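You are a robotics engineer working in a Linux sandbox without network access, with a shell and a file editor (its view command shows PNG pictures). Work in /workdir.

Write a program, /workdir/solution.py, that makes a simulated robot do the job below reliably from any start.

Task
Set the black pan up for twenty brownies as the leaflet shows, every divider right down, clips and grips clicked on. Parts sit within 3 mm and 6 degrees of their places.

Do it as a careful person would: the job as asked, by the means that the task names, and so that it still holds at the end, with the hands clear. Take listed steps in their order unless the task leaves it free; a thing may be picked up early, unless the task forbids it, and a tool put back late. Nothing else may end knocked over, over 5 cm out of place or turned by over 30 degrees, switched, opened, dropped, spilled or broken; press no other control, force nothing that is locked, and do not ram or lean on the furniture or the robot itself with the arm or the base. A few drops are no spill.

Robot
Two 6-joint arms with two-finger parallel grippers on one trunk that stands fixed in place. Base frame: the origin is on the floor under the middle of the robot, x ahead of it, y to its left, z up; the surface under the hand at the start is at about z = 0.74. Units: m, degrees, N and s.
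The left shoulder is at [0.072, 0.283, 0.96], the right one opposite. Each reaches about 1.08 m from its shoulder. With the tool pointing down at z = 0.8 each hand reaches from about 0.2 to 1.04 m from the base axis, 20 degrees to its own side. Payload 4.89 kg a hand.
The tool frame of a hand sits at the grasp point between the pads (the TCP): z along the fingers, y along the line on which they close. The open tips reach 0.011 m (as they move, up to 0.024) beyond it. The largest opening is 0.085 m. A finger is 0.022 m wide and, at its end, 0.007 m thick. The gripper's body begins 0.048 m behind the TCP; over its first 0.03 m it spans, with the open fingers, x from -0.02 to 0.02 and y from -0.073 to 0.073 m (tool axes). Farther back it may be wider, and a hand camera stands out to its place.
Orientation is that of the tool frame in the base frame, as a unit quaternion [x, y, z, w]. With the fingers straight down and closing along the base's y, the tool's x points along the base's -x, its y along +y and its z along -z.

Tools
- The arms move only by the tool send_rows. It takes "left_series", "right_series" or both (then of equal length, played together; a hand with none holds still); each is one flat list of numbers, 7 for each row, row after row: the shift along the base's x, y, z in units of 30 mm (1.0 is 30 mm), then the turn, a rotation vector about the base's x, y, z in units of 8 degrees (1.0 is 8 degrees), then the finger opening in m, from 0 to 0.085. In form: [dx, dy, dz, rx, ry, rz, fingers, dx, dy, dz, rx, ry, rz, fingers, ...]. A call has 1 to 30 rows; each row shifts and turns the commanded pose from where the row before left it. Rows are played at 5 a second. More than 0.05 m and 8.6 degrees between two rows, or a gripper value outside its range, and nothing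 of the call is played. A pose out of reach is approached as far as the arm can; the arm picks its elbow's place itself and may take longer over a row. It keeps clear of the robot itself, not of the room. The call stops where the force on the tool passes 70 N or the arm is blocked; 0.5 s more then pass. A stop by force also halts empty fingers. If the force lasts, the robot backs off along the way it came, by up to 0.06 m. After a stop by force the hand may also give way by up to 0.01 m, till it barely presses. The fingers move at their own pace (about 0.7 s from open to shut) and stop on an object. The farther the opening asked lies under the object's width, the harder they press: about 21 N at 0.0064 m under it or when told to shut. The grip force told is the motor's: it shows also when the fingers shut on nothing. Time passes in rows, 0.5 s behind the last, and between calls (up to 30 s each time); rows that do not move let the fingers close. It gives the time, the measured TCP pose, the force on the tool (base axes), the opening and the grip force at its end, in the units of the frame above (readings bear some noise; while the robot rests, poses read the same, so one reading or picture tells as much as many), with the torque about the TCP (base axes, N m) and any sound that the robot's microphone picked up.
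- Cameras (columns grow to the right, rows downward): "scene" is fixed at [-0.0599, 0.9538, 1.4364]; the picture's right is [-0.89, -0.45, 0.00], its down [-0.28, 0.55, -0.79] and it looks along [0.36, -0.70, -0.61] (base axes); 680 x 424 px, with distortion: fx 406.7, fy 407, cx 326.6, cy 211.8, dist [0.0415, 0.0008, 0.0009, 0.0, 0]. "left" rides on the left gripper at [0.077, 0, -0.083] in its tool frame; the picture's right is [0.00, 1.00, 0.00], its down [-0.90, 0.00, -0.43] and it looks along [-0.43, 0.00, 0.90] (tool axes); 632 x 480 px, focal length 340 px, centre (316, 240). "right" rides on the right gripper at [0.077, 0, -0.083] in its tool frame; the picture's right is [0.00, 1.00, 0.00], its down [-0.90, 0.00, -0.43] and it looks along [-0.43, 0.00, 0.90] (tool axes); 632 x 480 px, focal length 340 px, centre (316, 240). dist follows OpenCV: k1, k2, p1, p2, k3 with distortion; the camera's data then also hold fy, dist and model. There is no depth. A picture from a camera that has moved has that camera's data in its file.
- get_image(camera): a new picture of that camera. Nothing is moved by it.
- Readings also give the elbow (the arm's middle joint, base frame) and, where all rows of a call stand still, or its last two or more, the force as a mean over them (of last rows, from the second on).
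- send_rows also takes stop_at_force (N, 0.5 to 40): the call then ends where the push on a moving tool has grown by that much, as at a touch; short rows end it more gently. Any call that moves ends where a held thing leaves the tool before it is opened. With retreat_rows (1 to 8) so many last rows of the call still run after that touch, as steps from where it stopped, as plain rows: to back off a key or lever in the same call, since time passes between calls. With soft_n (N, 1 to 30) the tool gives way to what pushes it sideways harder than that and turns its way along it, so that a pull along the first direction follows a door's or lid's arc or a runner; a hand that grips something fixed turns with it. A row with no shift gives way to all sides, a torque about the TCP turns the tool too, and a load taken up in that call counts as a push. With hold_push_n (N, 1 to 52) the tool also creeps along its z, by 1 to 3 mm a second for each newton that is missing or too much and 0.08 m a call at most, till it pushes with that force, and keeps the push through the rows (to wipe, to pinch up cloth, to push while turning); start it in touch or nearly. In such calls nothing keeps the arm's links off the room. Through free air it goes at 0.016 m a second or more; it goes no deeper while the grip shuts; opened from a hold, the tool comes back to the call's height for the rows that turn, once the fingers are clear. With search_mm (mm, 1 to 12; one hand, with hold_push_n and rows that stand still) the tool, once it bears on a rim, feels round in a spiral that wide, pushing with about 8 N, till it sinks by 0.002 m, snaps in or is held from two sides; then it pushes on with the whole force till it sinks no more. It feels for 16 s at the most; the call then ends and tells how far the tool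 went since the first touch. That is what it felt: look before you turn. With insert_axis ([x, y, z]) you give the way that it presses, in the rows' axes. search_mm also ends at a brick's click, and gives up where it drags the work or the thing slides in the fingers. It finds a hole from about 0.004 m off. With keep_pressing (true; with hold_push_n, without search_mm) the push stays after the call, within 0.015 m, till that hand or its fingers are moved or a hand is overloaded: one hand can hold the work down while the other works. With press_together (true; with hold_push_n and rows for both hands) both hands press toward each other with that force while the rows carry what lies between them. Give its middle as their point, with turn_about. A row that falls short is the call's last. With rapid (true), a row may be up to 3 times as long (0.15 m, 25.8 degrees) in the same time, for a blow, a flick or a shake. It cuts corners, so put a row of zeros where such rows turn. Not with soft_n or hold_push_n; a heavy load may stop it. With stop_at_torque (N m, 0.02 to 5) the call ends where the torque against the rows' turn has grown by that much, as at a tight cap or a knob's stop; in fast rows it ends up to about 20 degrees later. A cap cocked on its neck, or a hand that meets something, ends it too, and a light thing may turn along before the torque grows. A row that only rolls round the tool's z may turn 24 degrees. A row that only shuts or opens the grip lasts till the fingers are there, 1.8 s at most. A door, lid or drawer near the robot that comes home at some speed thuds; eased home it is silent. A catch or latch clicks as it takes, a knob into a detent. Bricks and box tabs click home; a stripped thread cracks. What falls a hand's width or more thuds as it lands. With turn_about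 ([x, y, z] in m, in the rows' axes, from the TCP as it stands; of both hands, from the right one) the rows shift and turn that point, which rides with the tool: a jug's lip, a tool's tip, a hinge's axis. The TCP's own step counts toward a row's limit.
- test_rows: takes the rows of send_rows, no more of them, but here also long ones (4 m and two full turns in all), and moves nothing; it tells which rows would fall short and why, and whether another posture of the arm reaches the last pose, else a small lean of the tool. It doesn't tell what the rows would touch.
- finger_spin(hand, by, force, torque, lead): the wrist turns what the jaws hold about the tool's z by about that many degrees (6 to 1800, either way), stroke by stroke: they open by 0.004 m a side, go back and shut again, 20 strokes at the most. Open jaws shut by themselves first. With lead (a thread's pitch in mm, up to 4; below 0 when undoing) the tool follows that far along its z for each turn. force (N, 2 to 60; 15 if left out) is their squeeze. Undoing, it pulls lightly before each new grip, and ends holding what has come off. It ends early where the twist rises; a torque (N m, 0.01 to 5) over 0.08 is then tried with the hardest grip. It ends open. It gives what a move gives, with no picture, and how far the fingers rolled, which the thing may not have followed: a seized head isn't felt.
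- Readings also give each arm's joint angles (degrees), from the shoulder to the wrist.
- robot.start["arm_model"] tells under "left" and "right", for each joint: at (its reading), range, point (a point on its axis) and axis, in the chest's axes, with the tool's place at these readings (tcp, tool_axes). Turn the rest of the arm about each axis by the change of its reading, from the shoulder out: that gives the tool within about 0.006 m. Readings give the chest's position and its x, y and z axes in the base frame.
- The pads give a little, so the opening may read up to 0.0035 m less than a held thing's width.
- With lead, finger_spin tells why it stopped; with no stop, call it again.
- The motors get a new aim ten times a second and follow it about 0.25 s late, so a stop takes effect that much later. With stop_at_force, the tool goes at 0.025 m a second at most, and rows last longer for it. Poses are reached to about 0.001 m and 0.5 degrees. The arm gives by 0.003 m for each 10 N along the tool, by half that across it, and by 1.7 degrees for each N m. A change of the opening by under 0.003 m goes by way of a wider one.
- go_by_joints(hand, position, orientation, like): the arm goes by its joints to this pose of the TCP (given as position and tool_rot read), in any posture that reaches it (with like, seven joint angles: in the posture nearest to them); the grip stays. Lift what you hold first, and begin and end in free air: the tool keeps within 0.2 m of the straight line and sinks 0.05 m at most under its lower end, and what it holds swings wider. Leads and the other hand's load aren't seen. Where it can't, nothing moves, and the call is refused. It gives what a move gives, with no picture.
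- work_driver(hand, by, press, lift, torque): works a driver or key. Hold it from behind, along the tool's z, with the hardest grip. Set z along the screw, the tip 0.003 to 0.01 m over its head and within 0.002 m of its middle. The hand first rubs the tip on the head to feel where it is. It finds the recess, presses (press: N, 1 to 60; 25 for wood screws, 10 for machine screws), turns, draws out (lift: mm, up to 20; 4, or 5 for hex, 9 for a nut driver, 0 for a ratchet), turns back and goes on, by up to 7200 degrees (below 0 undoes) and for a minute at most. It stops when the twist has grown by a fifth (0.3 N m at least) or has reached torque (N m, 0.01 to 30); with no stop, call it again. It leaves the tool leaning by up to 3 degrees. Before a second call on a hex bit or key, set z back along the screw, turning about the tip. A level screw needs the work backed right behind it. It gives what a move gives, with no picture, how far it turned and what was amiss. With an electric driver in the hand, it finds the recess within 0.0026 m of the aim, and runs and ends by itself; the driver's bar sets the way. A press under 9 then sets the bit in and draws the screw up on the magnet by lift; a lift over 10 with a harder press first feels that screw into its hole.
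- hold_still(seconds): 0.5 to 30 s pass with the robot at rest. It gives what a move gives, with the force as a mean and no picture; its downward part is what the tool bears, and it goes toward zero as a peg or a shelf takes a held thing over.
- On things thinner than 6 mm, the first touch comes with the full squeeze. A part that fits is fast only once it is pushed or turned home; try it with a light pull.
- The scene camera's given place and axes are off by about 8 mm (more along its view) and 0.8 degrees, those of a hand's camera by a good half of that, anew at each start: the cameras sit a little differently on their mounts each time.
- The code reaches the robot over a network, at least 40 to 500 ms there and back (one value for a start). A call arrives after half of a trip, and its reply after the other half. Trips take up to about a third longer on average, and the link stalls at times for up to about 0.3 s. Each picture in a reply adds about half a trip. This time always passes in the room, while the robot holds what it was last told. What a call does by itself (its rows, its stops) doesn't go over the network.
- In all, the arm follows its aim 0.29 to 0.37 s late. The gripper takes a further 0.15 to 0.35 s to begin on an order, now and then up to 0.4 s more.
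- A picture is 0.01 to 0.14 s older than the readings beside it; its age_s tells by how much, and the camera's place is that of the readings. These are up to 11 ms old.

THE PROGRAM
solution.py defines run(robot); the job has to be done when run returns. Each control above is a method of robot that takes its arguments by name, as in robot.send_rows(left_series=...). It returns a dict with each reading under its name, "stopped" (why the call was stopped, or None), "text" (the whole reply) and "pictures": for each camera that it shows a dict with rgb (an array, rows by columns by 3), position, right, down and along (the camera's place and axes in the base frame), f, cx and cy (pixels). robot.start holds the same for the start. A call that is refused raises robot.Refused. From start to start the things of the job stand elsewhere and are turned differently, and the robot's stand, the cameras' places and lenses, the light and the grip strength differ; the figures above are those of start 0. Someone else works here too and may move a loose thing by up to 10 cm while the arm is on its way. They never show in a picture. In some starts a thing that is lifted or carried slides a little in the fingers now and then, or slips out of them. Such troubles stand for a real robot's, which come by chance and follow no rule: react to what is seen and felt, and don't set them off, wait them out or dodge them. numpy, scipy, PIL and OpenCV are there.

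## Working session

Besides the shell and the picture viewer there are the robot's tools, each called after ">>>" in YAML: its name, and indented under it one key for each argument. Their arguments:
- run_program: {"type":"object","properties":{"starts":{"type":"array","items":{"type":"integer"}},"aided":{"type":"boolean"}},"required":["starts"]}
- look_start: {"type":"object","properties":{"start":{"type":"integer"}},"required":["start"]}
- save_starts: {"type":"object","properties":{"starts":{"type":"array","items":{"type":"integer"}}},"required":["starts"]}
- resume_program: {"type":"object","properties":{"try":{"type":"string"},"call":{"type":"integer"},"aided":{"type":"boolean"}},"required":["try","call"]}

Start 0 reads:
t: 0.0
left_position: [0.624, 0.3357, 0.9949]
left_tool_rot: [0.0, 1.0, 0.0, 0.0]
left_wrist_force: [-0.2, -0.3, 0.3]
left_ft_torque: [0.03, -0.02, -0.02]
left_opening: 0.0853
left_finger_force: 0.0
left_joint angles: [-5.1, 11.9, 0.0, 98.8, 110.8, 90.0, -5.1]
left_elbow: [0.1472, 0.4217, 1.3757]
right_position: [0.5235, -0.1994, 1.0739]
right_tool_rot: [0.0, 1.0, 0.001, 0.0]
right_wrist_force: [-0.3, 0.0, 0.4]
right_ft_torque: [0.01, -0.01, 0.02]
right_opening: 0.0853
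right_finger_force: 0.1
right_joint angles: [10.3, 1.3, 0.0, 98.8, 100.1, 89.9, 10.2]
right_elbow: [0.0638, -0.4096, 1.3884]
chest position: [0.0, -0.0, 0.96]
chest axes: [[1.0, 0.0, 0.0], [0.0, 1.0, 0.0], [0.0, 0.0, 1.0]]
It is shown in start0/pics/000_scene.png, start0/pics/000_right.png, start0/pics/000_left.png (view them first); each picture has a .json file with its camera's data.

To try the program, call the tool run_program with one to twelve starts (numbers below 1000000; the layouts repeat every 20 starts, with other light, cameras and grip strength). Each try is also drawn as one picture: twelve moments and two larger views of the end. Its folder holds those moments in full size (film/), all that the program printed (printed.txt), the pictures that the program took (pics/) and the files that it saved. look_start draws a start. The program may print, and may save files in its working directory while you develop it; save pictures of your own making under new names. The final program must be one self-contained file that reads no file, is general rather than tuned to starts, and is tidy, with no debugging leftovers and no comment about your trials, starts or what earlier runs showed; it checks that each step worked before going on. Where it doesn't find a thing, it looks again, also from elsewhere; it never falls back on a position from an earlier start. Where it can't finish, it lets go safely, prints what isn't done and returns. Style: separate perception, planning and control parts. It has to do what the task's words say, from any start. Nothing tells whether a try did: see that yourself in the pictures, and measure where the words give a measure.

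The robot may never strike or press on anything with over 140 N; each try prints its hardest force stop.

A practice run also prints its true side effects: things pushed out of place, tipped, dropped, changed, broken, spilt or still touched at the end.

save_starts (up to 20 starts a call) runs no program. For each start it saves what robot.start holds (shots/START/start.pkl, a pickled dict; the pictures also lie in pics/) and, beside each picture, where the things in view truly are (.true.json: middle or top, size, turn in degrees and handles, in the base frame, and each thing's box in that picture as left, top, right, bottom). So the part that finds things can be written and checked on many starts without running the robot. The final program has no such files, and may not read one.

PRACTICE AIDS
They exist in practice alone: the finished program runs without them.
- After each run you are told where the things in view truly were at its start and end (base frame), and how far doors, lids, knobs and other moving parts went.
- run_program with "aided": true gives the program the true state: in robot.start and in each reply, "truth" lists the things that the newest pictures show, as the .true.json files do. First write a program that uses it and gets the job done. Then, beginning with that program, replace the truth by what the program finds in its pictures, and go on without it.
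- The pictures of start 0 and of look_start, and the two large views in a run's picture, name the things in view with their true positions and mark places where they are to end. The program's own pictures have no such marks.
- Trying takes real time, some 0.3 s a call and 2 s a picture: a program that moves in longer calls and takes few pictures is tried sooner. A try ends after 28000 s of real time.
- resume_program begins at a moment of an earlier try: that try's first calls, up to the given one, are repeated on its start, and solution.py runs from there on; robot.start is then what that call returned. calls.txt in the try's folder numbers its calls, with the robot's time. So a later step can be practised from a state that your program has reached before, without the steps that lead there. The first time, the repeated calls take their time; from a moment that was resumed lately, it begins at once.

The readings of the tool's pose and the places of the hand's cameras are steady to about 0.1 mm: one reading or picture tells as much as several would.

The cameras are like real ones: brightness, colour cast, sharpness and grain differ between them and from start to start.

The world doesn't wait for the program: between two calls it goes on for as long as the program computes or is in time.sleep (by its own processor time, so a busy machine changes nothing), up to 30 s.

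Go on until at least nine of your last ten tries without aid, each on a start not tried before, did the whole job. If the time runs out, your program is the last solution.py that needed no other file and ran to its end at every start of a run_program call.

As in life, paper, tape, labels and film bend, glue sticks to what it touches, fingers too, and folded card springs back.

```bash
cd /workdir; ls -laR . | head -50; for f in start0/pics/*.json; do echo $f; cat $f; echo; done; nproc; free -g; python3 -V; pip list 2>/dev/null | head -50
```

```text
.:
total 16
drwxr-xr-x  4 agent agent 4096 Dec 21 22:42 .
drwxr-xr-x 22 root  root  4096 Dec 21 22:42 ..
drwxr-xr-x  2 agent agent 4096 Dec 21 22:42 pics
drwxr-xr-x  3 agent agent 4096 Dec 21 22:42 start0

./pics:
total 8
drwxr-xr-x 2 agent agent 4096 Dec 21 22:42 .
drwxr-xr-x 4 agent agent 4096 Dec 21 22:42 ..

./start0:
total 12
drwxr-xr-x 3 agent agent 4096 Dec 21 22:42 .
drwxr-xr-x 4 agent agent 4096 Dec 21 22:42 ..
drwxr-xr-x 2 agent agent 4096 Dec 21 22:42 pics

./start0/pics:
total 1104
drwxr-xr-x 2 agent agent   4096 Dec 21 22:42 .
drwxr-xr-x 3 agent agent   4096 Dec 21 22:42 ..
-rw-r--r-- 1 agent agent    196 Jan  1  1970 000_left.json
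-rw-r--r-- 1 agent agent 330814 Jan  1  1970 000_left.png
-rw-r--r-- 1 agent agent    195 Jan  1  1970 000_right.json
-rw-r--r-- 1 agent agent 385548 Jan  1  1970 000_right.png
-rw-r--r-- 1 agent agent    272 Jan  1  1970 000_scene.json
-rw-r--r-- 1 agent agent 388261 Jan  1  1970 000_scene.png
start0/pics/000_left.json
{"position": [0.5471, 0.3365, 1.0764], "right": [-0.0007, 1.0, -0.0003], "down": [0.9025, 0.0009, 0.4308], "along": [0.4308, 0.0001, -0.9025], "f": 339.5, "cx": 316.0, "cy": 240.0, "age_s": 0.037}
start0/pics/000_right.json
{"position": [0.4471, -0.1992, 1.158], "right": [-0.0008, 1.0, 0.0009], "down": [0.9028, 0.0004, 0.4301], "along": [0.4301, 0.0012, -0.9028], "f": 339.5, "cx": 316.0, "cy": 240.0, "age_s": 0.029}
start0/pics/000_scene.json
{"position": [-0.0599, 0.9538, 1.4364], "right": [-0.8909, -0.4542, 0.0], "down": [-0.2789, 0.547, -0.7893], "along": [0.3585, -0.7032, -0.614], "f": 406.7, "cx": 326.6, "cy": 211.8, "fy": 407.0, "dist": [0.0415, 0.0008, 0.0009, 0.0, 0], "model": "radial", "age_s": 0.087}
2
               total        used        free      shared  buff/cache   available
Mem:               3           0           3           0           0           3
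Swap:              0           0           0
Python 3.13.15
```

View /workdir/start0/pics/000_scene.png

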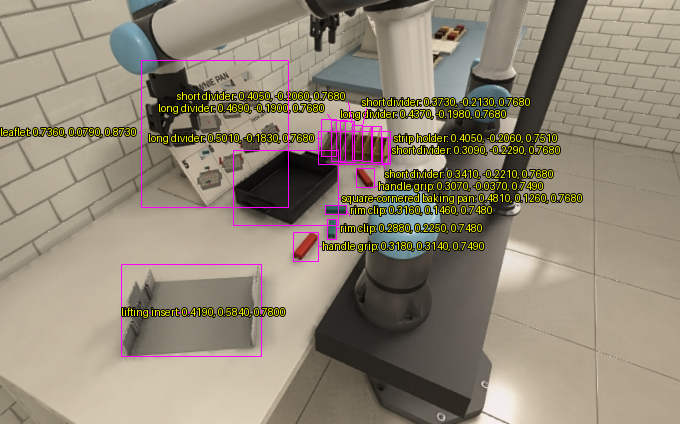

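View /workdir/start0/pics/000_right.png

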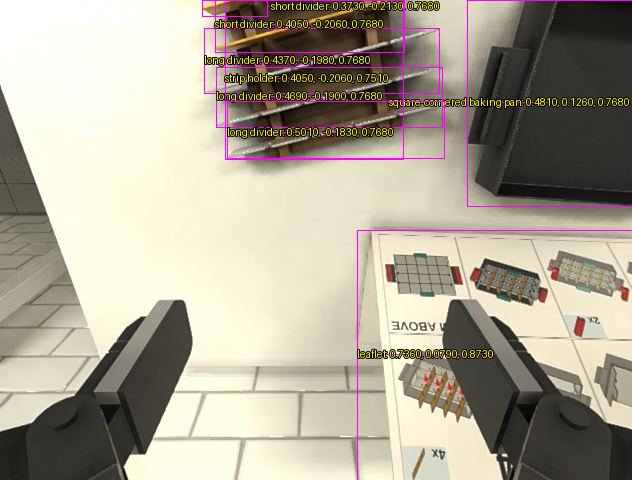

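View /workdir/start0/pics/000_left.png

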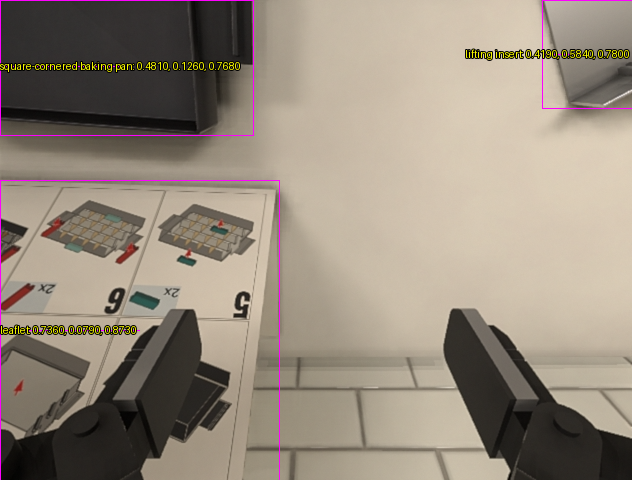

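>>> save_starts:
  starts: [0,1,2,3,4,5,6,7,8,9,10,11,12,13,14,15,16,17,18,19]

```text
shots/0: start.pkl, pics/000_scene.true.json, pics/000_right.true.json, pics/000_left.true.json
shots/1: start.pkl, pics/000_scene.true.json, pics/000_right.true.json, pics/000_left.true.json
shots/2: start.pkl, pics/000_scene.true.json, pics/000_right.true.json, pics/000_left.true.json
shots/3: start.pkl, pics/000_scene.true.json, pics/000_right.true.json, pics/000_left.true.json
shots/4: start.pkl, pics/000_scene.true.json, pics/000_right.true.json, pics/000_left.true.json
shots/5: start.pkl, pics/000_scene.true.json, pics/000_right.true.json, pics/000_left.true.json
shots/6: start.pkl, pics/000_scene.true.json, pics/000_right.true.json, pics/000_left.true.json
shots/7: start.pkl, pics/000_scene.true.json, pics/000_right.true.json, pics/000_left.true.json
shots/8: start.pkl, pics/000_scene.true.json, pics/000_right.true.json, pics/000_left.true.json
shots/9: start.pkl, pics/000_scene.true.json, pics/000_right.true.json, pics/000_left.true.json
shots/10: start.pkl, pics/000_scene.true.json, pics/000_right.true.json, pics/000_left.true.json
shots/11: start.pkl, pics/000_scene.true.json, pics/000_right.true.json, pics/000_left.true.json
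shots/12: start.pkl, pics/000_scene.true.json, pics/000_right.true.json, pics/000_left.true.json
shots/13: start.pkl, pics/000_scene.true.json, pics/000_right.true.json, pics/000_left.true.json
shots/14: start.pkl, pics/000_scene.true.json, pics/000_right.true.json, pics/000_left.true.json
shots/15: start.pkl, pics/000_scene.true.json, pics/000_right.true.json, pics/000_left.true.json
shots/16: start.pkl, pics/000_scene.true.json, pics/000_right.true.json, pics/000_left.true.json
shots/17: start.pkl, pics/000_scene.true.json, pics/000_right.true.json, pics/000_left.true.json
shots/18: start.pkl, pics/000_scene.true.json, pics/000_right.true.json, pics/000_left.true.json
shots/19: start.pkl, pics/000_scene.true.json, pics/000_right.true.json, pics/000_left.true.json
```

```bash
cd /workdir; ls shots/0 shots/0/pics; cat shots/0/pics/000_scene.true.json; python3 -c "
import pickle,pprint
d=pickle.load(open('shots/0/start.pkl','rb'))
for k,v in d.items():
    if k=='pictures':
        for c,p in v.items(): print(c,{a:(b.shape if a=='rgb' else b) for a,b in p.items()})
    else: print(k,repr(v))
"; python3 -c "
import numpy,scipy,cv2,PIL;print(numpy.__version__,scipy.__version__,cv2.__version__,PIL.__version__)
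import matplotlib"
```

```text
shots/0:
pics
start.pkl

shots/0/pics:
000_left.json
000_left.png
000_left.true.json
000_right.json
000_right.png
000_right.true.json
000_scene.json
000_scene.png
000_scene.true.json
{"time_s": 0.0, "things": [{"name": "square-cornered baking pan", "centre": [0.481, 0.126, 0.768], "size": [0.327, 0.195, 0.057], "yaw": -94.0, "tilt": 0, "foot_top_z": [0.74, 0.797], "box": [233, 150, 338, 225]}, {"name": "lifting insert", "centre": [0.419, 0.584, 0.78], "size": [0.238, 0.186, 0.08], "yaw": 31.0, "tilt": 0, "foot_top_z": [0.74, 0.82], "box": [121, 264, 261, 356]}, {"name": "long divider", "centre": [0.437, -0.198, 0.768], "size": [0.23, 0.002, 0.04], "yaw": -77.0, "tilt": 0, "foot_top_z": [0.748, 0.788], "box": [340, 121, 354, 162]}, {"name": "long divider", "centre": [0.469, -0.19, 0.768], "size": [0.23, 0.002, 0.04], "yaw": -77.0, "tilt": 0, "foot_top_z": [0.748, 0.788], "box": [331, 120, 345, 161]}, {"name": "long divider", "centre": [0.501, -0.183, 0.768], "size": [0.23, 0.002, 0.04], "yaw": -77.0, "tilt": 0, "foot_top_z": [0.748, 0.788], "box": [321, 119, 336, 156]}, {"name": "short divider", "centre": [0.309, -0.229, 0.768], "size": [0.184, 0.002, 0.04], "yaw": -77.0, "tilt": 0, "foot_top_z": [0.748, 0.788], "box": [382, 137, 388, 163]}, {"name": "short divider", "centre": [0.341, -0.221, 0.768], "size": [0.184, 0.002, 0.04], "yaw": -77.0, "tilt": 0, "foot_top_z": [0.748, 0.788], "box": [372, 126, 381, 162]}, {"name": "short divider", "centre": [0.373, -0.213, 0.768], "size": [0.184, 0.002, 0.04], "yaw": -77.0, "tilt": 0, "foot_top_z": [0.748, 0.788], "box": [362, 126, 371, 161]}, {"name": "short divider", "centre": [0.405, -0.206, 0.768], "size": [0.184, 0.002, 0.04], "yaw": -77.0, "tilt": 0, "foot_top_z": [0.748, 0.788], "box": [352,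 125, 362, 160]}, {"name": "rim clip", "centre": [0.288, 0.225, 0.748], "size": [0.058, 0.02, 0.016], "yaw": -68.0, "tilt": 0, "foot_top_z": [0.74, 0.756], "box": [327, 219, 336, 239]}, {"name": "handle grip", "centre": [0.318, 0.314, 0.749], "size": [0.022, 0.084, 0.018], "yaw": 180.0, "tilt": 0, "foot_top_z": [0.74, 0.758], "box": [293, 232, 318, 261]}, {"name": "rim clip", "centre": [0.316, 0.146, 0.748], "size": [0.058, 0.02, 0.016], "yaw": -156.0, "tilt": 0, "foot_top_z": [0.74, 0.756], "box": [325, 205, 346, 214]}, {"name": "handle grip", "centre": [0.307, -0.037, 0.749], "size": [0.022, 0.084, 0.018], "yaw": -134.0, "tilt": 0, "foot_top_z": [0.74, 0.758], "box": [356, 168, 374, 187]}, {"name": "leaflet", "centre": [0.736, 0.079, 0.873], "size": [0.42, 0.193, 0.265], "yaw": -92.0, "tilt": 0, "foot_top_z": [0.74, 1.005], "box": [141, 60, 288, 207]}, {"name": "strip holder", "centre": [0.405, -0.206, 0.751], "size": [0.16, 0.236, 0.022], "yaw": -77.0, "tilt": 0, "foot_top_z": [0.74, 0.762], "box": [318, 131, 390, 164]}]}stopped None
text 't: 0.0\nleft_position: [0.624, 0.3357, 0.9949]\nleft_tool_rot: [0.0, 1.0, 0.0, 0.0]\nleft_wrist_force: [-0.2, -0.3, 0.3]\nleft_ft_torque: [0.03, -0.02, -0.02]\nleft_opening: 0.0853\nleft_finger_force: 0.0\nleft_joint angles: [-5.1, 11.9, 0.0, 98.8, 110.8, 90.0, -5.1]\nleft_elbow: [0.1472, 0.4217, 1.3757]\nright_position: [0.5235, -0.1994, 1.0739]\nright_tool_rot: [0.0, 1.0, 0.001, 0.0]\nright_wrist_force: [-0.3, 0.0, 0.4]\nright_ft_torque: [0.01, -0.01, 0.02]\nright_opening: 0.0853\nright_finger_force: 0.1\nright_joint angles: [10.3, 1.3, 0.0, 98.8, 100.1, 89.9, 10.2]\nright_elbow: [0.0638, -0.4096, 1.3884]\nchest position: [0.0, -0.0, 0.96]\nchest axes: [[1.0, 0.0, 0.0], [0.0, 1.0, 0.0], [0.0, 0.0, 1.0]]'
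t 0.0
left_position [0.624, 0.3357, 0.9949]
left_tool_rot [0.0, 1.0, 0.0, 0.0]
left_wrist_force [-0.2, -0.3, 0.3]
left_ft_torque [0.03, -0.02, -0.02]
left_opening 0.0853
left_finger_force 0.0
left_joint angles [-5.1, 11.9, 0.0, 98.8, 110.8, 90.0, -5.1]
left_elbow [0.1472, 0.4217, 1.3757]
right_position [0.5235, -0.1994, 1.0739]
right_tool_rot [0.0, 1.0, 0.001, 0.0]
right_wrist_force [-0.3, 0.0, 0.4]
right_ft_torque [0.01, -0.01, 0.02]
right_opening 0.0853
right_finger_force 0.1
right_joint angles [10.3, 1.3, 0.0, 98.8, 100.1, 89.9, 10.2]
right_elbow [0.0638, -0.4096, 1.3884]
chest position [0.0, -0.0, 0.96]
chest axes [[1.0, 0.0, 0.0], [0.0, 1.0, 0.0], [0.0, 0.0, 1.0]]
scene {'position': array([-0.0599,  0.9538,  1.4364]), 'right': array([-0.8909, -0.4542,  0.    ]), 'down': array([-0.2789,  0.547 , -0.7893]), 'along': array([ 0.3585, -0.7032, -0.614 ]), 'f': 406.7, 'cx': 326.6, 'cy': 211.8, 'fy': 407.0, 'dist': array([0.0415, 0.0008, 0.0009, 0.    , 0.    ]), 'model': 'radial', 'age_s': 0.087, 'rgb': (424, 680, 3)}
right {'position': array([ 0.4471, -0.1992,  1.158 ]), 'right': array([-8.e-04,  1.e+00,  9.e-04]), 'down': array([9.028e-01, 4.000e-04, 4.301e-01]), 'along': array([ 0.4301,  0.0012, -0.9028]), 'f': 339.5, 'cx': 316.0, 'cy': 240.0, 'age_s': 0.029, 'rgb': (480, 632, 3)}
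left {'position': array([0.5471, 0.3365, 1.0764]), 'right': array([-7.e-04,  1.e+00, -3.e-04]), 'down': array([9.025e-01, 9.000e-04, 4.308e-01]), 'along': array([ 4.308e-01,  1.000e-04, -9.025e-01]), 'f': 339.5, 'cx': 316.0, 'cy': 240.0, 'age_s': 0.037, 'rgb': (480, 632, 3)}
arm_model {'left': {'at': [-5.11, 11.89, 0.0, 98.85, 110.76, 89.98, -5.1], 'range': [[-170.0, 170.0], [-95.0, 112.0], [0.0, 0.0], [2.0, 164.0], [-66.0, 273.0], [-170.0, 170.0], [-175.0, 175.0]], 'point': [[0.06, 0.42, 0.0], [0.0723, 0.2825, 0.0], [0.0723, 0.2825, 0.0], [0.1479, 0.4208, 0.4159], [0.513, 0.4535, 0.277], [0.5243, 0.327, 0.277], [0.6239, 0.3359, 0.1771]], 'axis': [[0.0, 0.0, -1.0], [-0.0891, 0.996, 0.0], [0.0, 0.0, 0.0], [-0.0891, 0.996, 0.0], [0.0891, -0.996, 0.0], [0.996, 0.0891, 0.0003], [-0.0003, 0.0003, 1.0]], 'slides': [False, False, False, False, False, False, False], 'tcp': [0.624, 0.3358, 0.035], 'tool_axes': [[-1.0, -0.0002, -0.0003], [-0.0002, 1.0, -0.0003], [0.0003, -0.0003, -1.0]]}, 'right': {'at': [10.27, 1.3, 0.0, 98.8, 100.08, 89.94, 10.25], 'range': [[-170.0, 170.0], [-95.0, 112.0], [0.0, 0.0], [2.0, 164.0], [-66.0, 273.0], [-170.0, 170.0], [-175.0, 175.0]], 'point': [[0.06, -0.42, 0.0], [0.0354, -0.2842, 0.0], [0.0354, -0.2842, 0.0], [0.0682, -0.4114, 0.4249], [0.448, -0.3426, 0.3561], [0.4253, -0.2176, 0.3561], [0.5237, -0.1997, 0.2561]], 'axis': [[0.0, 0.0, 1.0], [-0.1783, 0.984, 0.0], [0.0, 0.0, 0.0], [-0.1783, 0.984, 0.0], [0.1783, -0.984, 0.0], [-0.984, -0.1783, 0.0005], [-0.0007, 0.001, -1.0]], 'slides': [False, False, False, False, False, False, False], 'tcp': [0.5236, -0.1995, 0.114], 'tool_axes': [[-1.0, -0.0004, 0.0007], [-0.0004, 1.0, 0.001], [-0.0007, 0.001, -1.0]]}}
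2.3.5 1.16.1 4.12.0 12.3.0Traceback (most recent call last):
  File "<string>", line 3, in <module>
    import matplotlib
ModuleNotFoundError: No module named 'matplotlib'
```

```bash
cd /workdir; mkdir -p dev; cat > dev/lay.py <<'E'
import json,pickle,numpy as np,cv2
for s in range(20):
    th={}
    T=json.load(open(f'shots/{s}/pics/000_scene.true.json'))['things']
    d=pickle.load(open(f'shots/{s}/start.pkl','rb'))
    print('==',s,d['left_position'],d['right_position'],d['pictures']['scene']['position'],d['pictures']['scene']['f'],d['chest position'])
    for t in T:
        print('   ',t['name'][:16].ljust(16),t['centre'],t['size'],t['yaw'],t['tilt'],t['foot_top_z'])
E
python3 dev/lay.py | head -150
python3 - <<'E'
import cv2,numpy as np
for k in range(0,20,6):
    ims=[cv2.imread(f'/workdir/shots/{s}/pics/000_scene.png') for s in range(k,min(k+6,20))]
    ims=[cv2.resize(i,(680,424)) for i in ims]
    while len(ims)<6: ims.append(ims[0]*0)
    cv2.imwrite(f'/workdir/dev/m{k}.png',np.vstack([np.hstack(ims[i:i+2]) for i in (0,2,4)]))
E
```

```text
== 0 [0.624, 0.3357, 0.9949] [0.5235, -0.1994, 1.0739] [-0.0599  0.9538  1.4364] 406.7 [0.0, -0.0, 0.96]
    square-cornered  [0.481, 0.126, 0.768] [0.327, 0.195, 0.057] -94.0 0 [0.74, 0.797]
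    lifting insert   [0.419, 0.584, 0.78] [0.238, 0.186, 0.08] 31.0 0 [0.74, 0.82]
    long divider     [0.437, -0.198, 0.768] [0.23, 0.002, 0.04] -77.0 0 [0.748, 0.788]
    long divider     [0.469, -0.19, 0.768] [0.23, 0.002, 0.04] -77.0 0 [0.748, 0.788]
    long divider     [0.501, -0.183, 0.768] [0.23, 0.002, 0.04] -77.0 0 [0.748, 0.788]
    short divider    [0.309, -0.229, 0.768] [0.184, 0.002, 0.04] -77.0 0 [0.748, 0.788]
    short divider    [0.341, -0.221, 0.768] [0.184, 0.002, 0.04] -77.0 0 [0.748, 0.788]
    short divider    [0.373, -0.213, 0.768] [0.184, 0.002, 0.04] -77.0 0 [0.748, 0.788]
    short divider    [0.405, -0.206, 0.768] [0.184, 0.002, 0.04] -77.0 0 [0.748, 0.788]
    rim clip         [0.288, 0.225, 0.748] [0.058, 0.02, 0.016] -68.0 0 [0.74, 0.756]
    handle grip      [0.318, 0.314, 0.749] [0.022, 0.084, 0.018] 180.0 0 [0.74, 0.758]
    rim clip         [0.316, 0.146, 0.748] [0.058, 0.02, 0.016] -156.0 0 [0.74, 0.756]
    handle grip      [0.307, -0.037, 0.749] [0.022, 0.084, 0.018] -134.0 0 [0.74, 0.758]
    leaflet          [0.736, 0.079, 0.873] [0.42, 0.193, 0.265] -92.0 0 [0.74, 1.005]
    strip holder     [0.405, -0.206, 0.751] [0.16, 0.236, 0.022] -77.0 0 [0.74, 0.762]
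== 1 [0.6234, 0.3288, 1.0729] [0.6772, -0.2318, 1.0401] [-0.4    -0.7697  2.2189] 577.1 [-0.0, 0.0, 0.9599]
    square-cornered  [0.466, 0.176, 0.768] [0.327, 0.195, 0.057] -94.0 0 [0.74, 0.797]
    lifting insert   [0.488, 0.582, 0.78] [0.238, 0.186, 0.08] -36.0 0 [0.74, 0.82]
    long divider     [0.533, -0.164, 0.768] [0.23, 0.002, 0.04] -107.0 0 [0.748, 0.788]
    long divider     [0.565, -0.174, 0.768] [0.23, 0.002, 0.04] -107.0 0 [0.748, 0.788]
    long divider     [0.596, -0.183, 0.768] [0.23, 0.002, 0.04] -107.0 0 [0.748, 0.788]
    short divider    [0.407, -0.126, 0.768] [0.184, 0.002, 0.04] -107.0 0 [0.748, 0.788]
    short divider    [0.438, -0.136, 0.768] [0.184, 0.002, 0.04] -107.0 0 [0.748, 0.788]
    short divider    [0.47, -0.145, 0.768] [0.184, 0.002, 0.04] -107.0 0 [0.748, 0.788]
    short divider    [0.502, -0.155, 0.768] [0.184, 0.002, 0.04] -107.0 0 [0.748, 0.788]
    rim clip         [0.271, 0.245, 0.748] [0.058, 0.02, 0.016] -180.0 0 [0.74, 0.756]
    handle grip      [0.286, 0.324, 0.749] [0.022, 0.084, 0.018] -151.0 0 [0.74, 0.758]
    rim clip         [0.224, 0.107, 0.748] [0.058, 0.02, 0.016] 126.0 0 [0.74, 0.756]
    handle grip      [0.253, 0.009, 0.749] [0.022, 0.084, 0.018] 92.0 0 [0.74, 0.758]
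    leaflet          [0.734, 0.206, 0.873] [0.42, 0.193, 0.265] -87.0 0 [0.74, 1.005]
    strip holder     [0.502, -0.155, 0.751] [0.16, 0.236, 0.022] -107.0 0 [0.74, 0.762]
== 2 [0.5938, 0.3086, 1.0353] [0.5135, -0.2247, 1.0286] [ 0.1338 -0.0378  1.8903] 462.6 [0.0, 0.0, 0.9601]
    square-cornered  [0.467, 0.15, 0.768] [0.327, 0.195, 0.057] -95.0 0 [0.74, 0.797]
    lifting insert   [0.464, 0.493, 0.78] [0.238, 0.186, 0.08] 80.0 0 [0.74, 0.82]
    long divider     [0.465, -0.218, 0.768] [0.23, 0.002, 0.04] -111.0 0 [0.748, 0.788]
    long divider     [0.495, -0.23, 0.768] [0.23, 0.002, 0.04] -111.0 0 [0.748, 0.788]
    long divider     [0.526, -0.242, 0.768] [0.23, 0.002, 0.04] -111.0 0 [0.748, 0.788]
    short divider    [0.341, -0.171, 0.768] [0.184, 0.002, 0.04] -111.0 0 [0.748, 0.788]
    short divider    [0.372, -0.183, 0.768] [0.184, 0.002, 0.04] -111.0 0 [0.748, 0.788]
    short divider    [0.403, -0.194, 0.768] [0.184, 0.002, 0.04] -111.0 0 [0.748, 0.788]
    short divider    [0.434, -0.206, 0.768] [0.184, 0.002, 0.04] -111.0 0 [0.748, 0.788]
    rim clip         [0.263, 0.217, 0.748] [0.058, 0.02, 0.016] -179.0 0 [0.74, 0.756]
    handle grip      [0.29, 0.354, 0.749] [0.022, 0.084, 0.018] -16.0 0 [0.74, 0.758]
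    rim clip         [0.245, 0.165, 0.748] [0.058, 0.02, 0.016] -18.0 0 [0.74, 0.756]
    handle grip      [0.259, 0.043, 0.749] [0.022, 0.084, 0.018] 160.0 0 [0.74, 0.758]
    strip holder     [0.434, -0.206, 0.751] [0.16, 0.236, 0.022] -111.0 0 [0.74, 0.762]
    leaflet          [0.732, 0.064, 0.873] [0.42, 0.193, 0.265] -82.0 0 [0.74, 1.005]
== 3 [0.5558, 0.2148, 1.0874] [0.6643, -0.2123, 0.9895] [0.0548 0.8595 1.4881] 428.6 [-0.0002, -0.0001, 0.96]
    square-cornered  [0.543, 0.161, 0.768] [0.327, 0.195, 0.057] -89.0 0 [0.74, 0.797]
    lifting insert   [0.505, 0.515, 0.78] [0.238, 0.186, 0.08] 34.0 0 [0.74, 0.82]
    long divider     [0.426, -0.18, 0.768] [0.23, 0.002, 0.04] -71.0 0 [0.748, 0.788]
    long divider     [0.457, -0.169, 0.768] [0.23, 0.002, 0.04] -71.0 0 [0.748, 0.788]
    long divider     [0.488, -0.159, 0.768] [0.23, 0.002, 0.04] -71.0 0 [0.748, 0.788]
    short divider    [0.301, -0.222, 0.768] [0.184, 0.002, 0.04] -71.0 0 [0.748, 0.788]
    short divider    [0.332, -0.211, 0.768] [0.184, 0.002, 0.04] -71.0 0 [0.748, 0.788]
    short divider    [0.363, -0.201, 0.768] [0.184, 0.002, 0.04] -71.0 0 [0.748, 0.788]
    short divider    [0.395, -0.19, 0.768] [0.184, 0.002, 0.04] -71.0 0 [0.748, 0.788]
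    rim clip         [0.399, 0.113, 0.748] [0.058, 0.02, 0.016] 57.0 0 [0.74, 0.756]
    handle grip      [0.318, 0.319, 0.749] [0.022, 0.084, 0.018] 88.0 0 [0.74, 0.758]
    rim clip         [0.28, 0.165, 0.748] [0.058, 0.02, 0.016] -81.0 0 [0.74, 0.756]
    handle grip      [0.354, -0.008, 0.749] [0.022, 0.084, 0.018] -79.0 0 [0.74, 0.758]
    strip holder     [0.395, -0.19, 0.751] [0.16, 0.236, 0.022] -71.0 0 [0.74, 0.762]
    leaflet          [0.803, 0.126, 0.873] [0.42, 0.193, 0.265] -90.0 0 [0.74, 1.005]
== 4 [0.6321, 0.2488, 1.0882] [0.5148, -0.2219, 1.0677] [ 0.059 -0.32   1.726] 536.9 [-0.0, 0.0, 0.9599]
    square-cornered  [0.59, 0.146, 0.768] [0.327, 0.195, 0.057] -95.0 0 [0.74, 0.797]
    lifting insert   [0.577, 0.445, 0.78] [0.238, 0.186, 0.08] 173.0 0 [0.74, 0.82]
    long divider     [0.588, -0.231, 0.768] [0.23, 0.002, 0.04] -102.0 0 [0.748, 0.788]
    long divider     [0.621, -0.238, 0.768] [0.23, 0.002, 0.04] -102.0 0 [0.748, 0.788]
    long divider     [0.653, -0.245, 0.768] [0.23, 0.002, 0.04] -102.0 0 [0.748, 0.788]
    short divider    [0.459, -0.202, 0.768] [0.184, 0.002, 0.04] -102.0 0 [0.748, 0.788]
    short divider    [0.492, -0.209, 0.768] [0.184, 0.002, 0.04] -102.0 0 [0.748, 0.788]
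    short divider    [0.524, -0.216, 0.768] [0.184, 0.002, 0.04] -102.0 0 [0.748, 0.788]
    short divider    [0.556, -0.224, 0.768] [0.184, 0.002, 0.04] -102.0 0 [0.748, 0.788]
    rim clip         [0.368, 0.081, 0.748] [0.058, 0.02, 0.016] -2.0 0 [0.74, 0.756]
    handle grip      [0.348, 0.307, 0.749] [0.022, 0.084, 0.018] -86.0 0 [0.74, 0.758]
    rim clip         [0.422, -0.005, 0.748] [0.058, 0.02, 0.016] -112.0 0 [0.74, 0.756]
    handle grip      [0.355, -0.078, 0.749] [0.022, 0.084, 0.018] 10.0 0 [0.74, 0.758]
    strip holder     [0.556, -0.224, 0.751] [0.16, 0.236, 0.022] -102.0 0 [0.74, 0.762]
    leaflet          [0.848, 0.118, 0.873] [0.42, 0.193, 0.265] -90.0 0 [0.74, 1.005]
== 5 [0.6307, 0.2888, 1.024] [0.5751, -0.2485, 0.9938] [-0.0113  0.8496  1.543 ] 443.5 [-0.0002, 0.0001, 0.9601]
    square-cornered  [0.446, 0.125, 0.768] [0.327, 0.195, 0.057] -93.0 0 [0.74, 0.797]
    lifting insert   [0.449, 0.552, 0.78] [0.238, 0.186, 0.08] 104.0 0 [0.74, 0.82]
    long divider     [0.362, -0.202, 0.768] [0.23, 0.002, 0.04] -88.0 0 [0.748, 0.788]
    long divider     [0.395, -0.2, 0.768] [0.23, 0.002, 0.04] -88.0 0 [0.748, 0.788]
    long divider     [0.428, -0.199, 0.768] [0.23, 0.002, 0.04] -88.0 0 [0.748, 0.788]
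    short divider    [0.263, -0.206, 0.768] [0.184, 0.002, 0.04] -88.0 0 [0.748, 0.788]
    short divider    [0.296, -0.204, 0.768] [0.184, 0.002, 0.04] -88.0 0 [0.748, 0.788]
    short divider    [0.329, -0.203, 0.768] [0.184, 0.002, 0.04] -88.0 0 [0.748, 0.788]
    rim clip         [0.283, 0.193, 0.748] [0.058, 0.02, 0.016] -77.0 0 [0.74, 0.756]
    handle grip      [0.371, 0.378, 0.749] [0.022, 0.084, 0.018] -101.0 0 [0.74, 0.758]
    rim clip         [0.274, 0.077, 0.748] [0.058, 0.02, 0.016] -139.0 0 [0.74, 0.756]
    handle grip      [0.266, -0.06, 0.749] [0.022, 0.084, 0.018] -100.0 0 [0.74, 0.758]
    leaflet          [0.744, 0.053, 0.873] [0.42, 0.193, 0.265] -95.0 0 [0.74, 1.005]
    strip holder     [0.329, -0.203, 0.751] [0.16, 0.236, 0.022] -88.0 0 [0.74, 0.762]
== 6 [0.5875, 0.2756, 1.0237] [0.5364, -0.1624, 1.0449] [-0.0725  0.8071  1.546 ] 555.9 [-0.0001, 0.0001, 0.9601]
    square-cornered  [0.551, 0.18, 0.768] [0.327, 0.195, 0.057] -87.0 0 [0.74, 0.797]
    lifting insert   [0.511, 0.532, 0.78] [0.238, 0.186, 0.08] 73.0 0 [0.74, 0.82]
    long divider     [0.589, -0.156, 0.768] [0.23, 0.002, 0.04] -85.0 0 [0.748, 0.788]
    long divider     [0.622, -0.153, 0.768] [0.23, 0.002, 0.04] -85.0 0 [0.748, 0.788]
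    long divider     [0.654, -0.15, 0.768] [0.23, 0.002, 0.04] -85.0 0 [0.748, 0.788]
    short divider    [0.457, -0.168, 0.768] [0.184, 0.002, 0.04] -85.0 0 [0.748, 0.788]
    short divider    [0.49, -0.165, 0.768] [0.184, 0.002, 0.04] -85.0 0 [0.748, 0.788]
    short divider    [0.523, -0.162, 0.768] [0.184, 0.002, 0.04] -85.0 0 [0.748, 0.788]
    short divider    [0.556, -0.159, 0.768] [0.184, 0.002, 0.04] -85.0 0 [0.748, 0.788]
    rim clip         [0.359, 0.198, 0.748] [0.058, 0.02, 0.016] -157.0 0 [0.74, 0.756]
    handle grip      [0.343, 0.299, 0.749] [0.022, 0.084, 0.018] -7.0 0 [0.74, 0.758]
    rim clip         [0.396, 0.026, 0.748] [0.058, 0.02, 0.016] 89.0 0 [0.74, 0.756]
    handle grip      [0.32, -0.024, 0.749] [0.022, 0.084, 0.018] 7.0 0 [0.74, 0.758]
    leaflet          [0.792, 0.21, 0.873] [0.42, 0.193, 0.265] -96.0 0 [0.74, 1.005]
    strip holder     [0.556, -0.159, 0.751] [0.16, 0.236, 0.022] -85.0 0 [0.74, 0.762]
== 7 [0.6673, 0.3598, 1.0029] [0.5422, -0.2676, 1.0738] [0.1328 0.9382 1.5569] 575.8 [0.0001, -0.0, 0.96]
    square-cornered  [0.553, 0.136, 0.768] [0.327, 0.195, 0.057] -94.0 0 [0.74, 0.797]
    lifting insert   [0.543, 0.542, 0.78] [0.238, 0.186, 0.08] 89.0 0 [0.74, 0.82]
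    long divider     [0.623, -0.188, 0.768] [0.23, 0.002, 0.04] -84.0 0 [0.748, 0.788]
    long divider     [0.656, -0.184, 0.768] [0.23, 0.002, 0.04] -84.0 0 [0.748, 0.788]
    long divider     [0.689, -0.18, 0.768] [0.23, 0.002, 0.04] -84.0 0 [0.748, 0.788]
    short divider    [0.492, -0.202, 0.768] [0.184, 0.002, 0.04] -84.0 0 [0.748, 0.788]
    short divider    [0.525, -0.199, 0.768] [0.184, 0.002, 0.04] -84.0 0 [0.748, 0.788]
    short divider    [0.558, -0.195, 0.768] [0.184, 0.002, 0.04] -84.0 0 [0.748, 0.788]
    short divider    [0.59, -0.191, 0.768] [0.184, 0.002, 0.04] -84.0 0 [0.748, 0.788]
    rim clip         [0.348, 0.175, 0.748] [0.058, 0.02, 0.016] -168.0 0 [0.74, 0.756]
    handle grip      [0.388, 0.307, 0.749] [0.022, 0.084, 0.018] -18.0 0 [0.74, 0.758]
    rim clip         [0.345, 0.104, 0.748] [0.058, 0.02, 0.016] -57.0 0 [0.74, 0.756]
    handle grip      [0.337, 0.0, 0.749] [0.022, 0.084, 0.018] 1.0 0 [0.74, 0.758]
    leaflet          [0.79, 0.207, 0.873] [0.42, 0.193, 0.265] -93.0 0 [0.74, 1.005]
    strip holder     [0.59, -0.191, 0.751] [0.16, 0.236, 0.022] -84.0 0 [0.74, 0.762]
== 8 [0.597, 0.4611, 1.095] [0.5436, -0.137, 1.0714] [-0.0574  0.965   1.5466] 423.8 [0.0, 0.0001, 0.96]
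    square-cornered  [0.475, 0.224, 0.768] [0.327, 0.195, 0.057] -81.0 0 [0.74, 0.797]
    lifting insert   [0.429, 0.635, 0.78] [0.238, 0.186, 0.08] -123.0 0 [0.74, 0.82]
    long divider     [0.454, -0.115, 0.768] [0.23, 0.002, 0.04] -79.0 0 [0.748, 0.788]
    long divider     [0.487, -0.109, 0.768] [0.23, 0.002, 0.04] -79.0 0 [0.748, 0.788]
    long divider     [0.519, -0.102, 0.768] [0.23, 0.002, 0.04] -79.0 0 [0.748, 0.788]
    short divider    [0.325, -0.141, 0.768] [0.184, 0.002, 0.04] -79.0 0 [0.748, 0.788]
    short divider    [0.357, -0.135, 0.768] [0.184, 0.002, 0.04] -79.0 0 [0.748, 0.788]
    short divider    [0.39, -0.128, 0.768] [0.184, 0.002, 0.04] -79.0 0 [0.748, 0.788]
    short divider    [0.422, -0.122, 0.768] [0.184, 0.002, 0.04] -79.0 0 [0.748, 0.788]
    rim clip         [0.259, 0.251, 0.748] [0.058, 0.02, 0.016] -120.0 0 [0.74, 0.756]
    handle grip      [0.277, 0.401, 0.749] [0.022, 0.084, 0.018] 65.0 0 [0.74, 0.758]
    rim clip         [0.264, 0.13, 0.748] [0.058, 0.02, 0.016] -61.0 0 [0.74, 0.756]
    handle grip      [0.246, 0.047, 0.749] [0.022, 0.084, 0.018] 87.0 0 [0.74, 0.758]
    strip holder     [0.422, -0.122, 0.751] [0.16, 0.236, 0.022] -79.0 0 [0.74, 0.762]
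    leaflet          [0.723, 0.181, 0.873] [0.42, 0.193, 0.265] -89.0 0 [0.74, 1.005]
== 9 [0.6567, 0.2544, 1.0437] [0.6614, -0.2697, 1.0442] [-0.0294  1.2215  1.5533] 577.1 [0.0002, -0.0, 0.9599]
    square-cornered  [0.444, 0.137, 0.768] [0.327, 0.195, 0.057] -97.0 0 [0.74, 0.797]
    lifting insert   [0.462, 0.461, 0.78] [0.238, 0.186, 0.08] 179.0 0 [0.74, 0.82]
    long divider     [0.526, -0.206, 0.768] [0.23, 0.002, 0.04] -84.0 0 [0.748, 0.788]
    long divider     [0.559, -0.203, 0.768] [0.23, 0.002, 0.04] -84.0 0 [0.748, 0.788]
    long divider     [0.592, -0.199, 0.768] [0.23, 0.002, 0.04] -84.0 0 [0.748, 0.788]
    short divider    [0.395, -0.219, 0.768] [0.184, 0.002, 0.04] -84.0 0 [0.748, 0.788]Traceback (most recent call last):
  File "/workdir/dev/lay.py", line 8, in <module>
    print('   ',t['name'][:16].ljust(16),t['centre'],t['size'],t['yaw'],t['tilt'],t['foot_top_z'])
    ~~~~~^^^^^^^^^^^^^^^^^^^^^^^^^^^^^^^^^^^^^^^^^^^^^^^^^^^^^^^^^^^^^^^^^^^^^^^^^^^^^^^^^^^^^^^^^
BrokenPipeError: [Errno 32] Broken pipe
```

View /workdir/dev/m0.png

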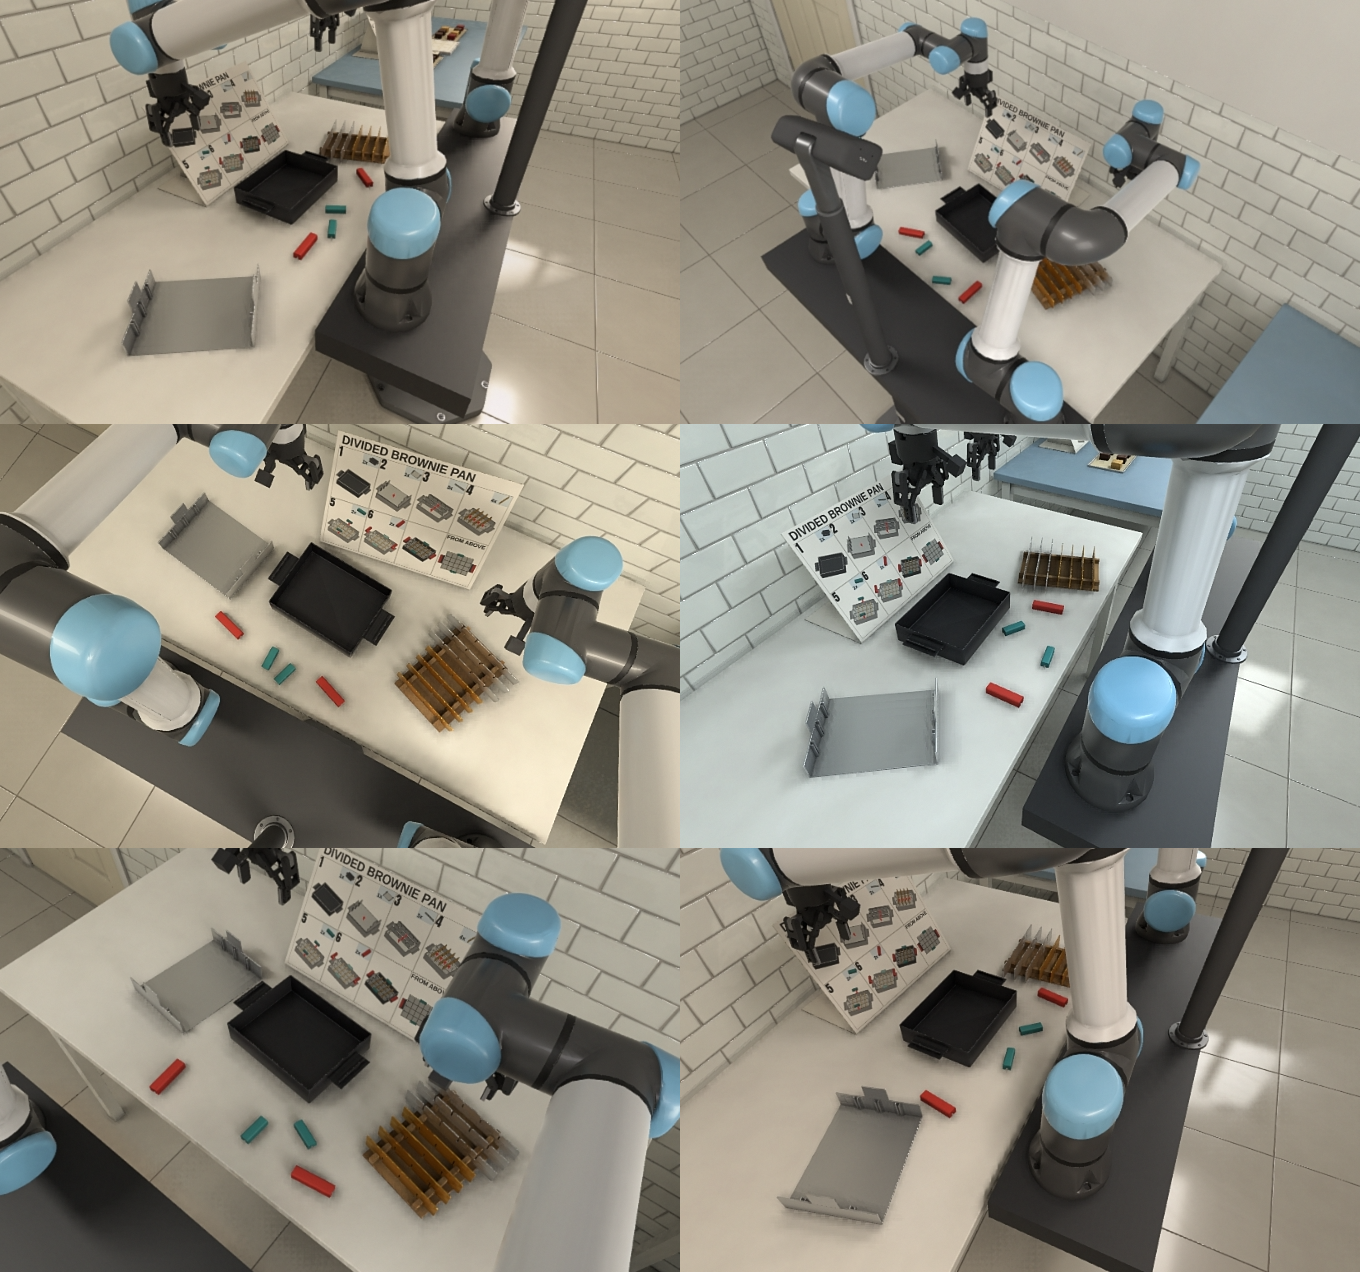

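```bash
cd /workdir; python3 - <<'E'
import json,pickle,numpy as np
for s in range(20):
    th={}
    for c in ('scene','left','right'):
        for t in json.load(open(f'shots/{s}/pics/000_{c}.true.json'))['things']:
            th[(t['name'],tuple(t['centre']))]=t
    d=pickle.load(open(f'shots/{s}/start.pkl','rb'))
    o=f"{s:2d} "
    for n in ('square','lifting','strip h','leaflet','rim clip','handle'):
        for k,t in th.items():
            if k[0].startswith(n): o+=f"|{n[:3]} {t['centre'][0]:.2f},{t['centre'][1]:.2f},{t['yaw']:.0f}"
    print(o,len(th), sorted({tuple(t['size']) for t in th.values()})==None, {t['foot_top_z'][0] for t in th.values()})
E
```

```text
 0 |squ 0.48,0.13,-94|lif 0.42,0.58,31|str 0.41,-0.21,-77|lea 0.74,0.08,-92|rim 0.29,0.23,-68|rim 0.32,0.15,-156|han 0.32,0.31,180|han 0.31,-0.04,-134 15 False {0.74, 0.748}
 1 |squ 0.47,0.18,-94|lif 0.49,0.58,-36|str 0.50,-0.15,-107|lea 0.73,0.21,-87|rim 0.27,0.24,-180|rim 0.22,0.11,126|han 0.29,0.32,-151|han 0.25,0.01,92 15 False {0.74, 0.748}
 2 |squ 0.47,0.15,-95|lif 0.46,0.49,80|str 0.43,-0.21,-111|lea 0.73,0.06,-82|rim 0.26,0.22,-179|rim 0.24,0.17,-18|han 0.29,0.35,-16|han 0.26,0.04,160 15 False {0.74, 0.748}
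 3 |squ 0.54,0.16,-89|lif 0.51,0.52,34|str 0.40,-0.19,-71|lea 0.80,0.13,-90|rim 0.40,0.11,57|rim 0.28,0.17,-81|han 0.32,0.32,88|han 0.35,-0.01,-79 15 False {0.74, 0.748}
 4 |squ 0.59,0.15,-95|lif 0.58,0.45,173|str 0.56,-0.22,-102|lea 0.85,0.12,-90|rim 0.37,0.08,-2|rim 0.42,-0.01,-112|han 0.35,0.31,-86|han 0.35,-0.08,10 15 False {0.74, 0.748}
 5 |squ 0.45,0.12,-93|lif 0.45,0.55,104|str 0.33,-0.20,-88|lea 0.74,0.05,-95|rim 0.28,0.19,-77|rim 0.27,0.08,-139|han 0.37,0.38,-101|han 0.27,-0.06,-100 14 False {0.74, 0.748}
 6 |squ 0.55,0.18,-87|lif 0.51,0.53,73|str 0.56,-0.16,-85|lea 0.79,0.21,-96|rim 0.36,0.20,-157|rim 0.40,0.03,89|han 0.34,0.30,-7|han 0.32,-0.02,7 15 False {0.74, 0.748}
 7 |squ 0.55,0.14,-94|lif 0.54,0.54,89|str 0.59,-0.19,-84|lea 0.79,0.21,-93|rim 0.35,0.17,-168|rim 0.34,0.10,-57|han 0.39,0.31,-18|han 0.34,0.00,1 15 False {0.74, 0.748}
 8 |squ 0.47,0.22,-81|lif 0.43,0.64,-123|str 0.42,-0.12,-79|lea 0.72,0.18,-89|rim 0.26,0.25,-120|rim 0.26,0.13,-61|han 0.28,0.40,65|han 0.25,0.05,87 15 False {0.74, 0.748}
 9 |squ 0.44,0.14,-97|lif 0.46,0.46,179|str 0.49,-0.21,-84|lea 0.74,0.16,-86|rim 0.25,0.21,-50|rim 0.23,0.13,178|han 0.25,0.30,-71|han 0.34,-0.10,1 15 False {0.74, 0.748}
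10 |squ 0.50,0.21,-91|lif 0.48,0.58,-170|str 0.58,-0.16,-83|lea 0.74,0.24,-87|rim 0.35,0.27,-110|rim 0.31,0.16,-17|han 0.43,0.42,96|han 0.37,-0.06,143 15 False {0.74, 0.748}
11 |squ 0.51,0.16,-89|lif 0.45,0.52,-84|str 0.52,-0.14,-97|lea 0.77,0.09,-87|rim 0.34,0.25,160|rim 0.33,0.15,64|han 0.31,0.34,85|han 0.35,-0.11,12 15 False {0.74, 0.748}
12 |squ 0.56,0.13,-88|lif 0.63,0.59,130|str 0.57,-0.21,-80|lea 0.81,0.18,-94|rim 0.41,0.20,-89|rim 0.38,0.04,6|han 0.39,0.35,-124|han 0.36,-0.09,171 15 False {0.74, 0.748}
13 |squ 0.52,0.05,-91|lif 0.46,0.44,-17|str 0.53,-0.25,-93|lea 0.78,0.14,-92|rim 0.34,0.07,40|rim 0.32,-0.04,-35|han 0.34,0.17,-19|han 0.31,-0.18,145 15 False {0.74, 0.748}
14 |squ 0.49,0.14,-86|lif 0.49,0.43,2|str 0.47,-0.26,-115|lea 0.80,0.08,-91|rim 0.33,0.14,143|rim 0.32,0.01,-14|han 0.33,0.24,20|han 0.31,-0.09,-87 15 False {0.74, 0.748}
15 |squ 0.47,0.18,-98|lif 0.51,0.54,-101|str 0.44,-0.21,-118|lea 0.72,0.10,-90|rim 0.30,0.18,175|rim 0.26,0.10,-164|han 0.28,0.30,-90|han 0.25,-0.02,-163 15 False {0.74, 0.748}
16 |squ 0.49,0.09,-92|lif 0.47,0.52,-126|str 0.40,-0.24,-72|lea 0.72,0.12,-96|rim 0.26,0.18,-2|rim 0.26,0.01,44|han 0.32,0.27,-20|han 0.26,-0.08,109 15 False {0.74, 0.748}
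17 |squ 0.57,0.08,-92|lif 0.55,0.44,-117|str 0.56,-0.26,-119|lea 0.84,0.14,-94|rim 0.44,0.19,-82|rim 0.40,0.04,55|han 0.33,0.33,25|han 0.38,-0.04,-70 15 False {0.74, 0.748}
18 |squ 0.55,0.15,-95|lif 0.50,0.53,65|str 0.58,-0.20,-82|lea 0.83,0.22,-96|rim 0.36,0.23,-118|rim 0.36,0.12,93|han 0.35,0.30,-91|han 0.33,-0.05,-28 15 False {0.74, 0.748}
19 |squ 0.46,0.18,-101|lif 0.44,0.55,39|str 0.45,-0.20,-74|lea 0.72,0.12,-95|rim 0.25,0.25,-96|rim 0.26,0.06,138|han 0.29,0.34,-166|han 0.26,-0.03,9 15 False {0.74, 0.748}
```

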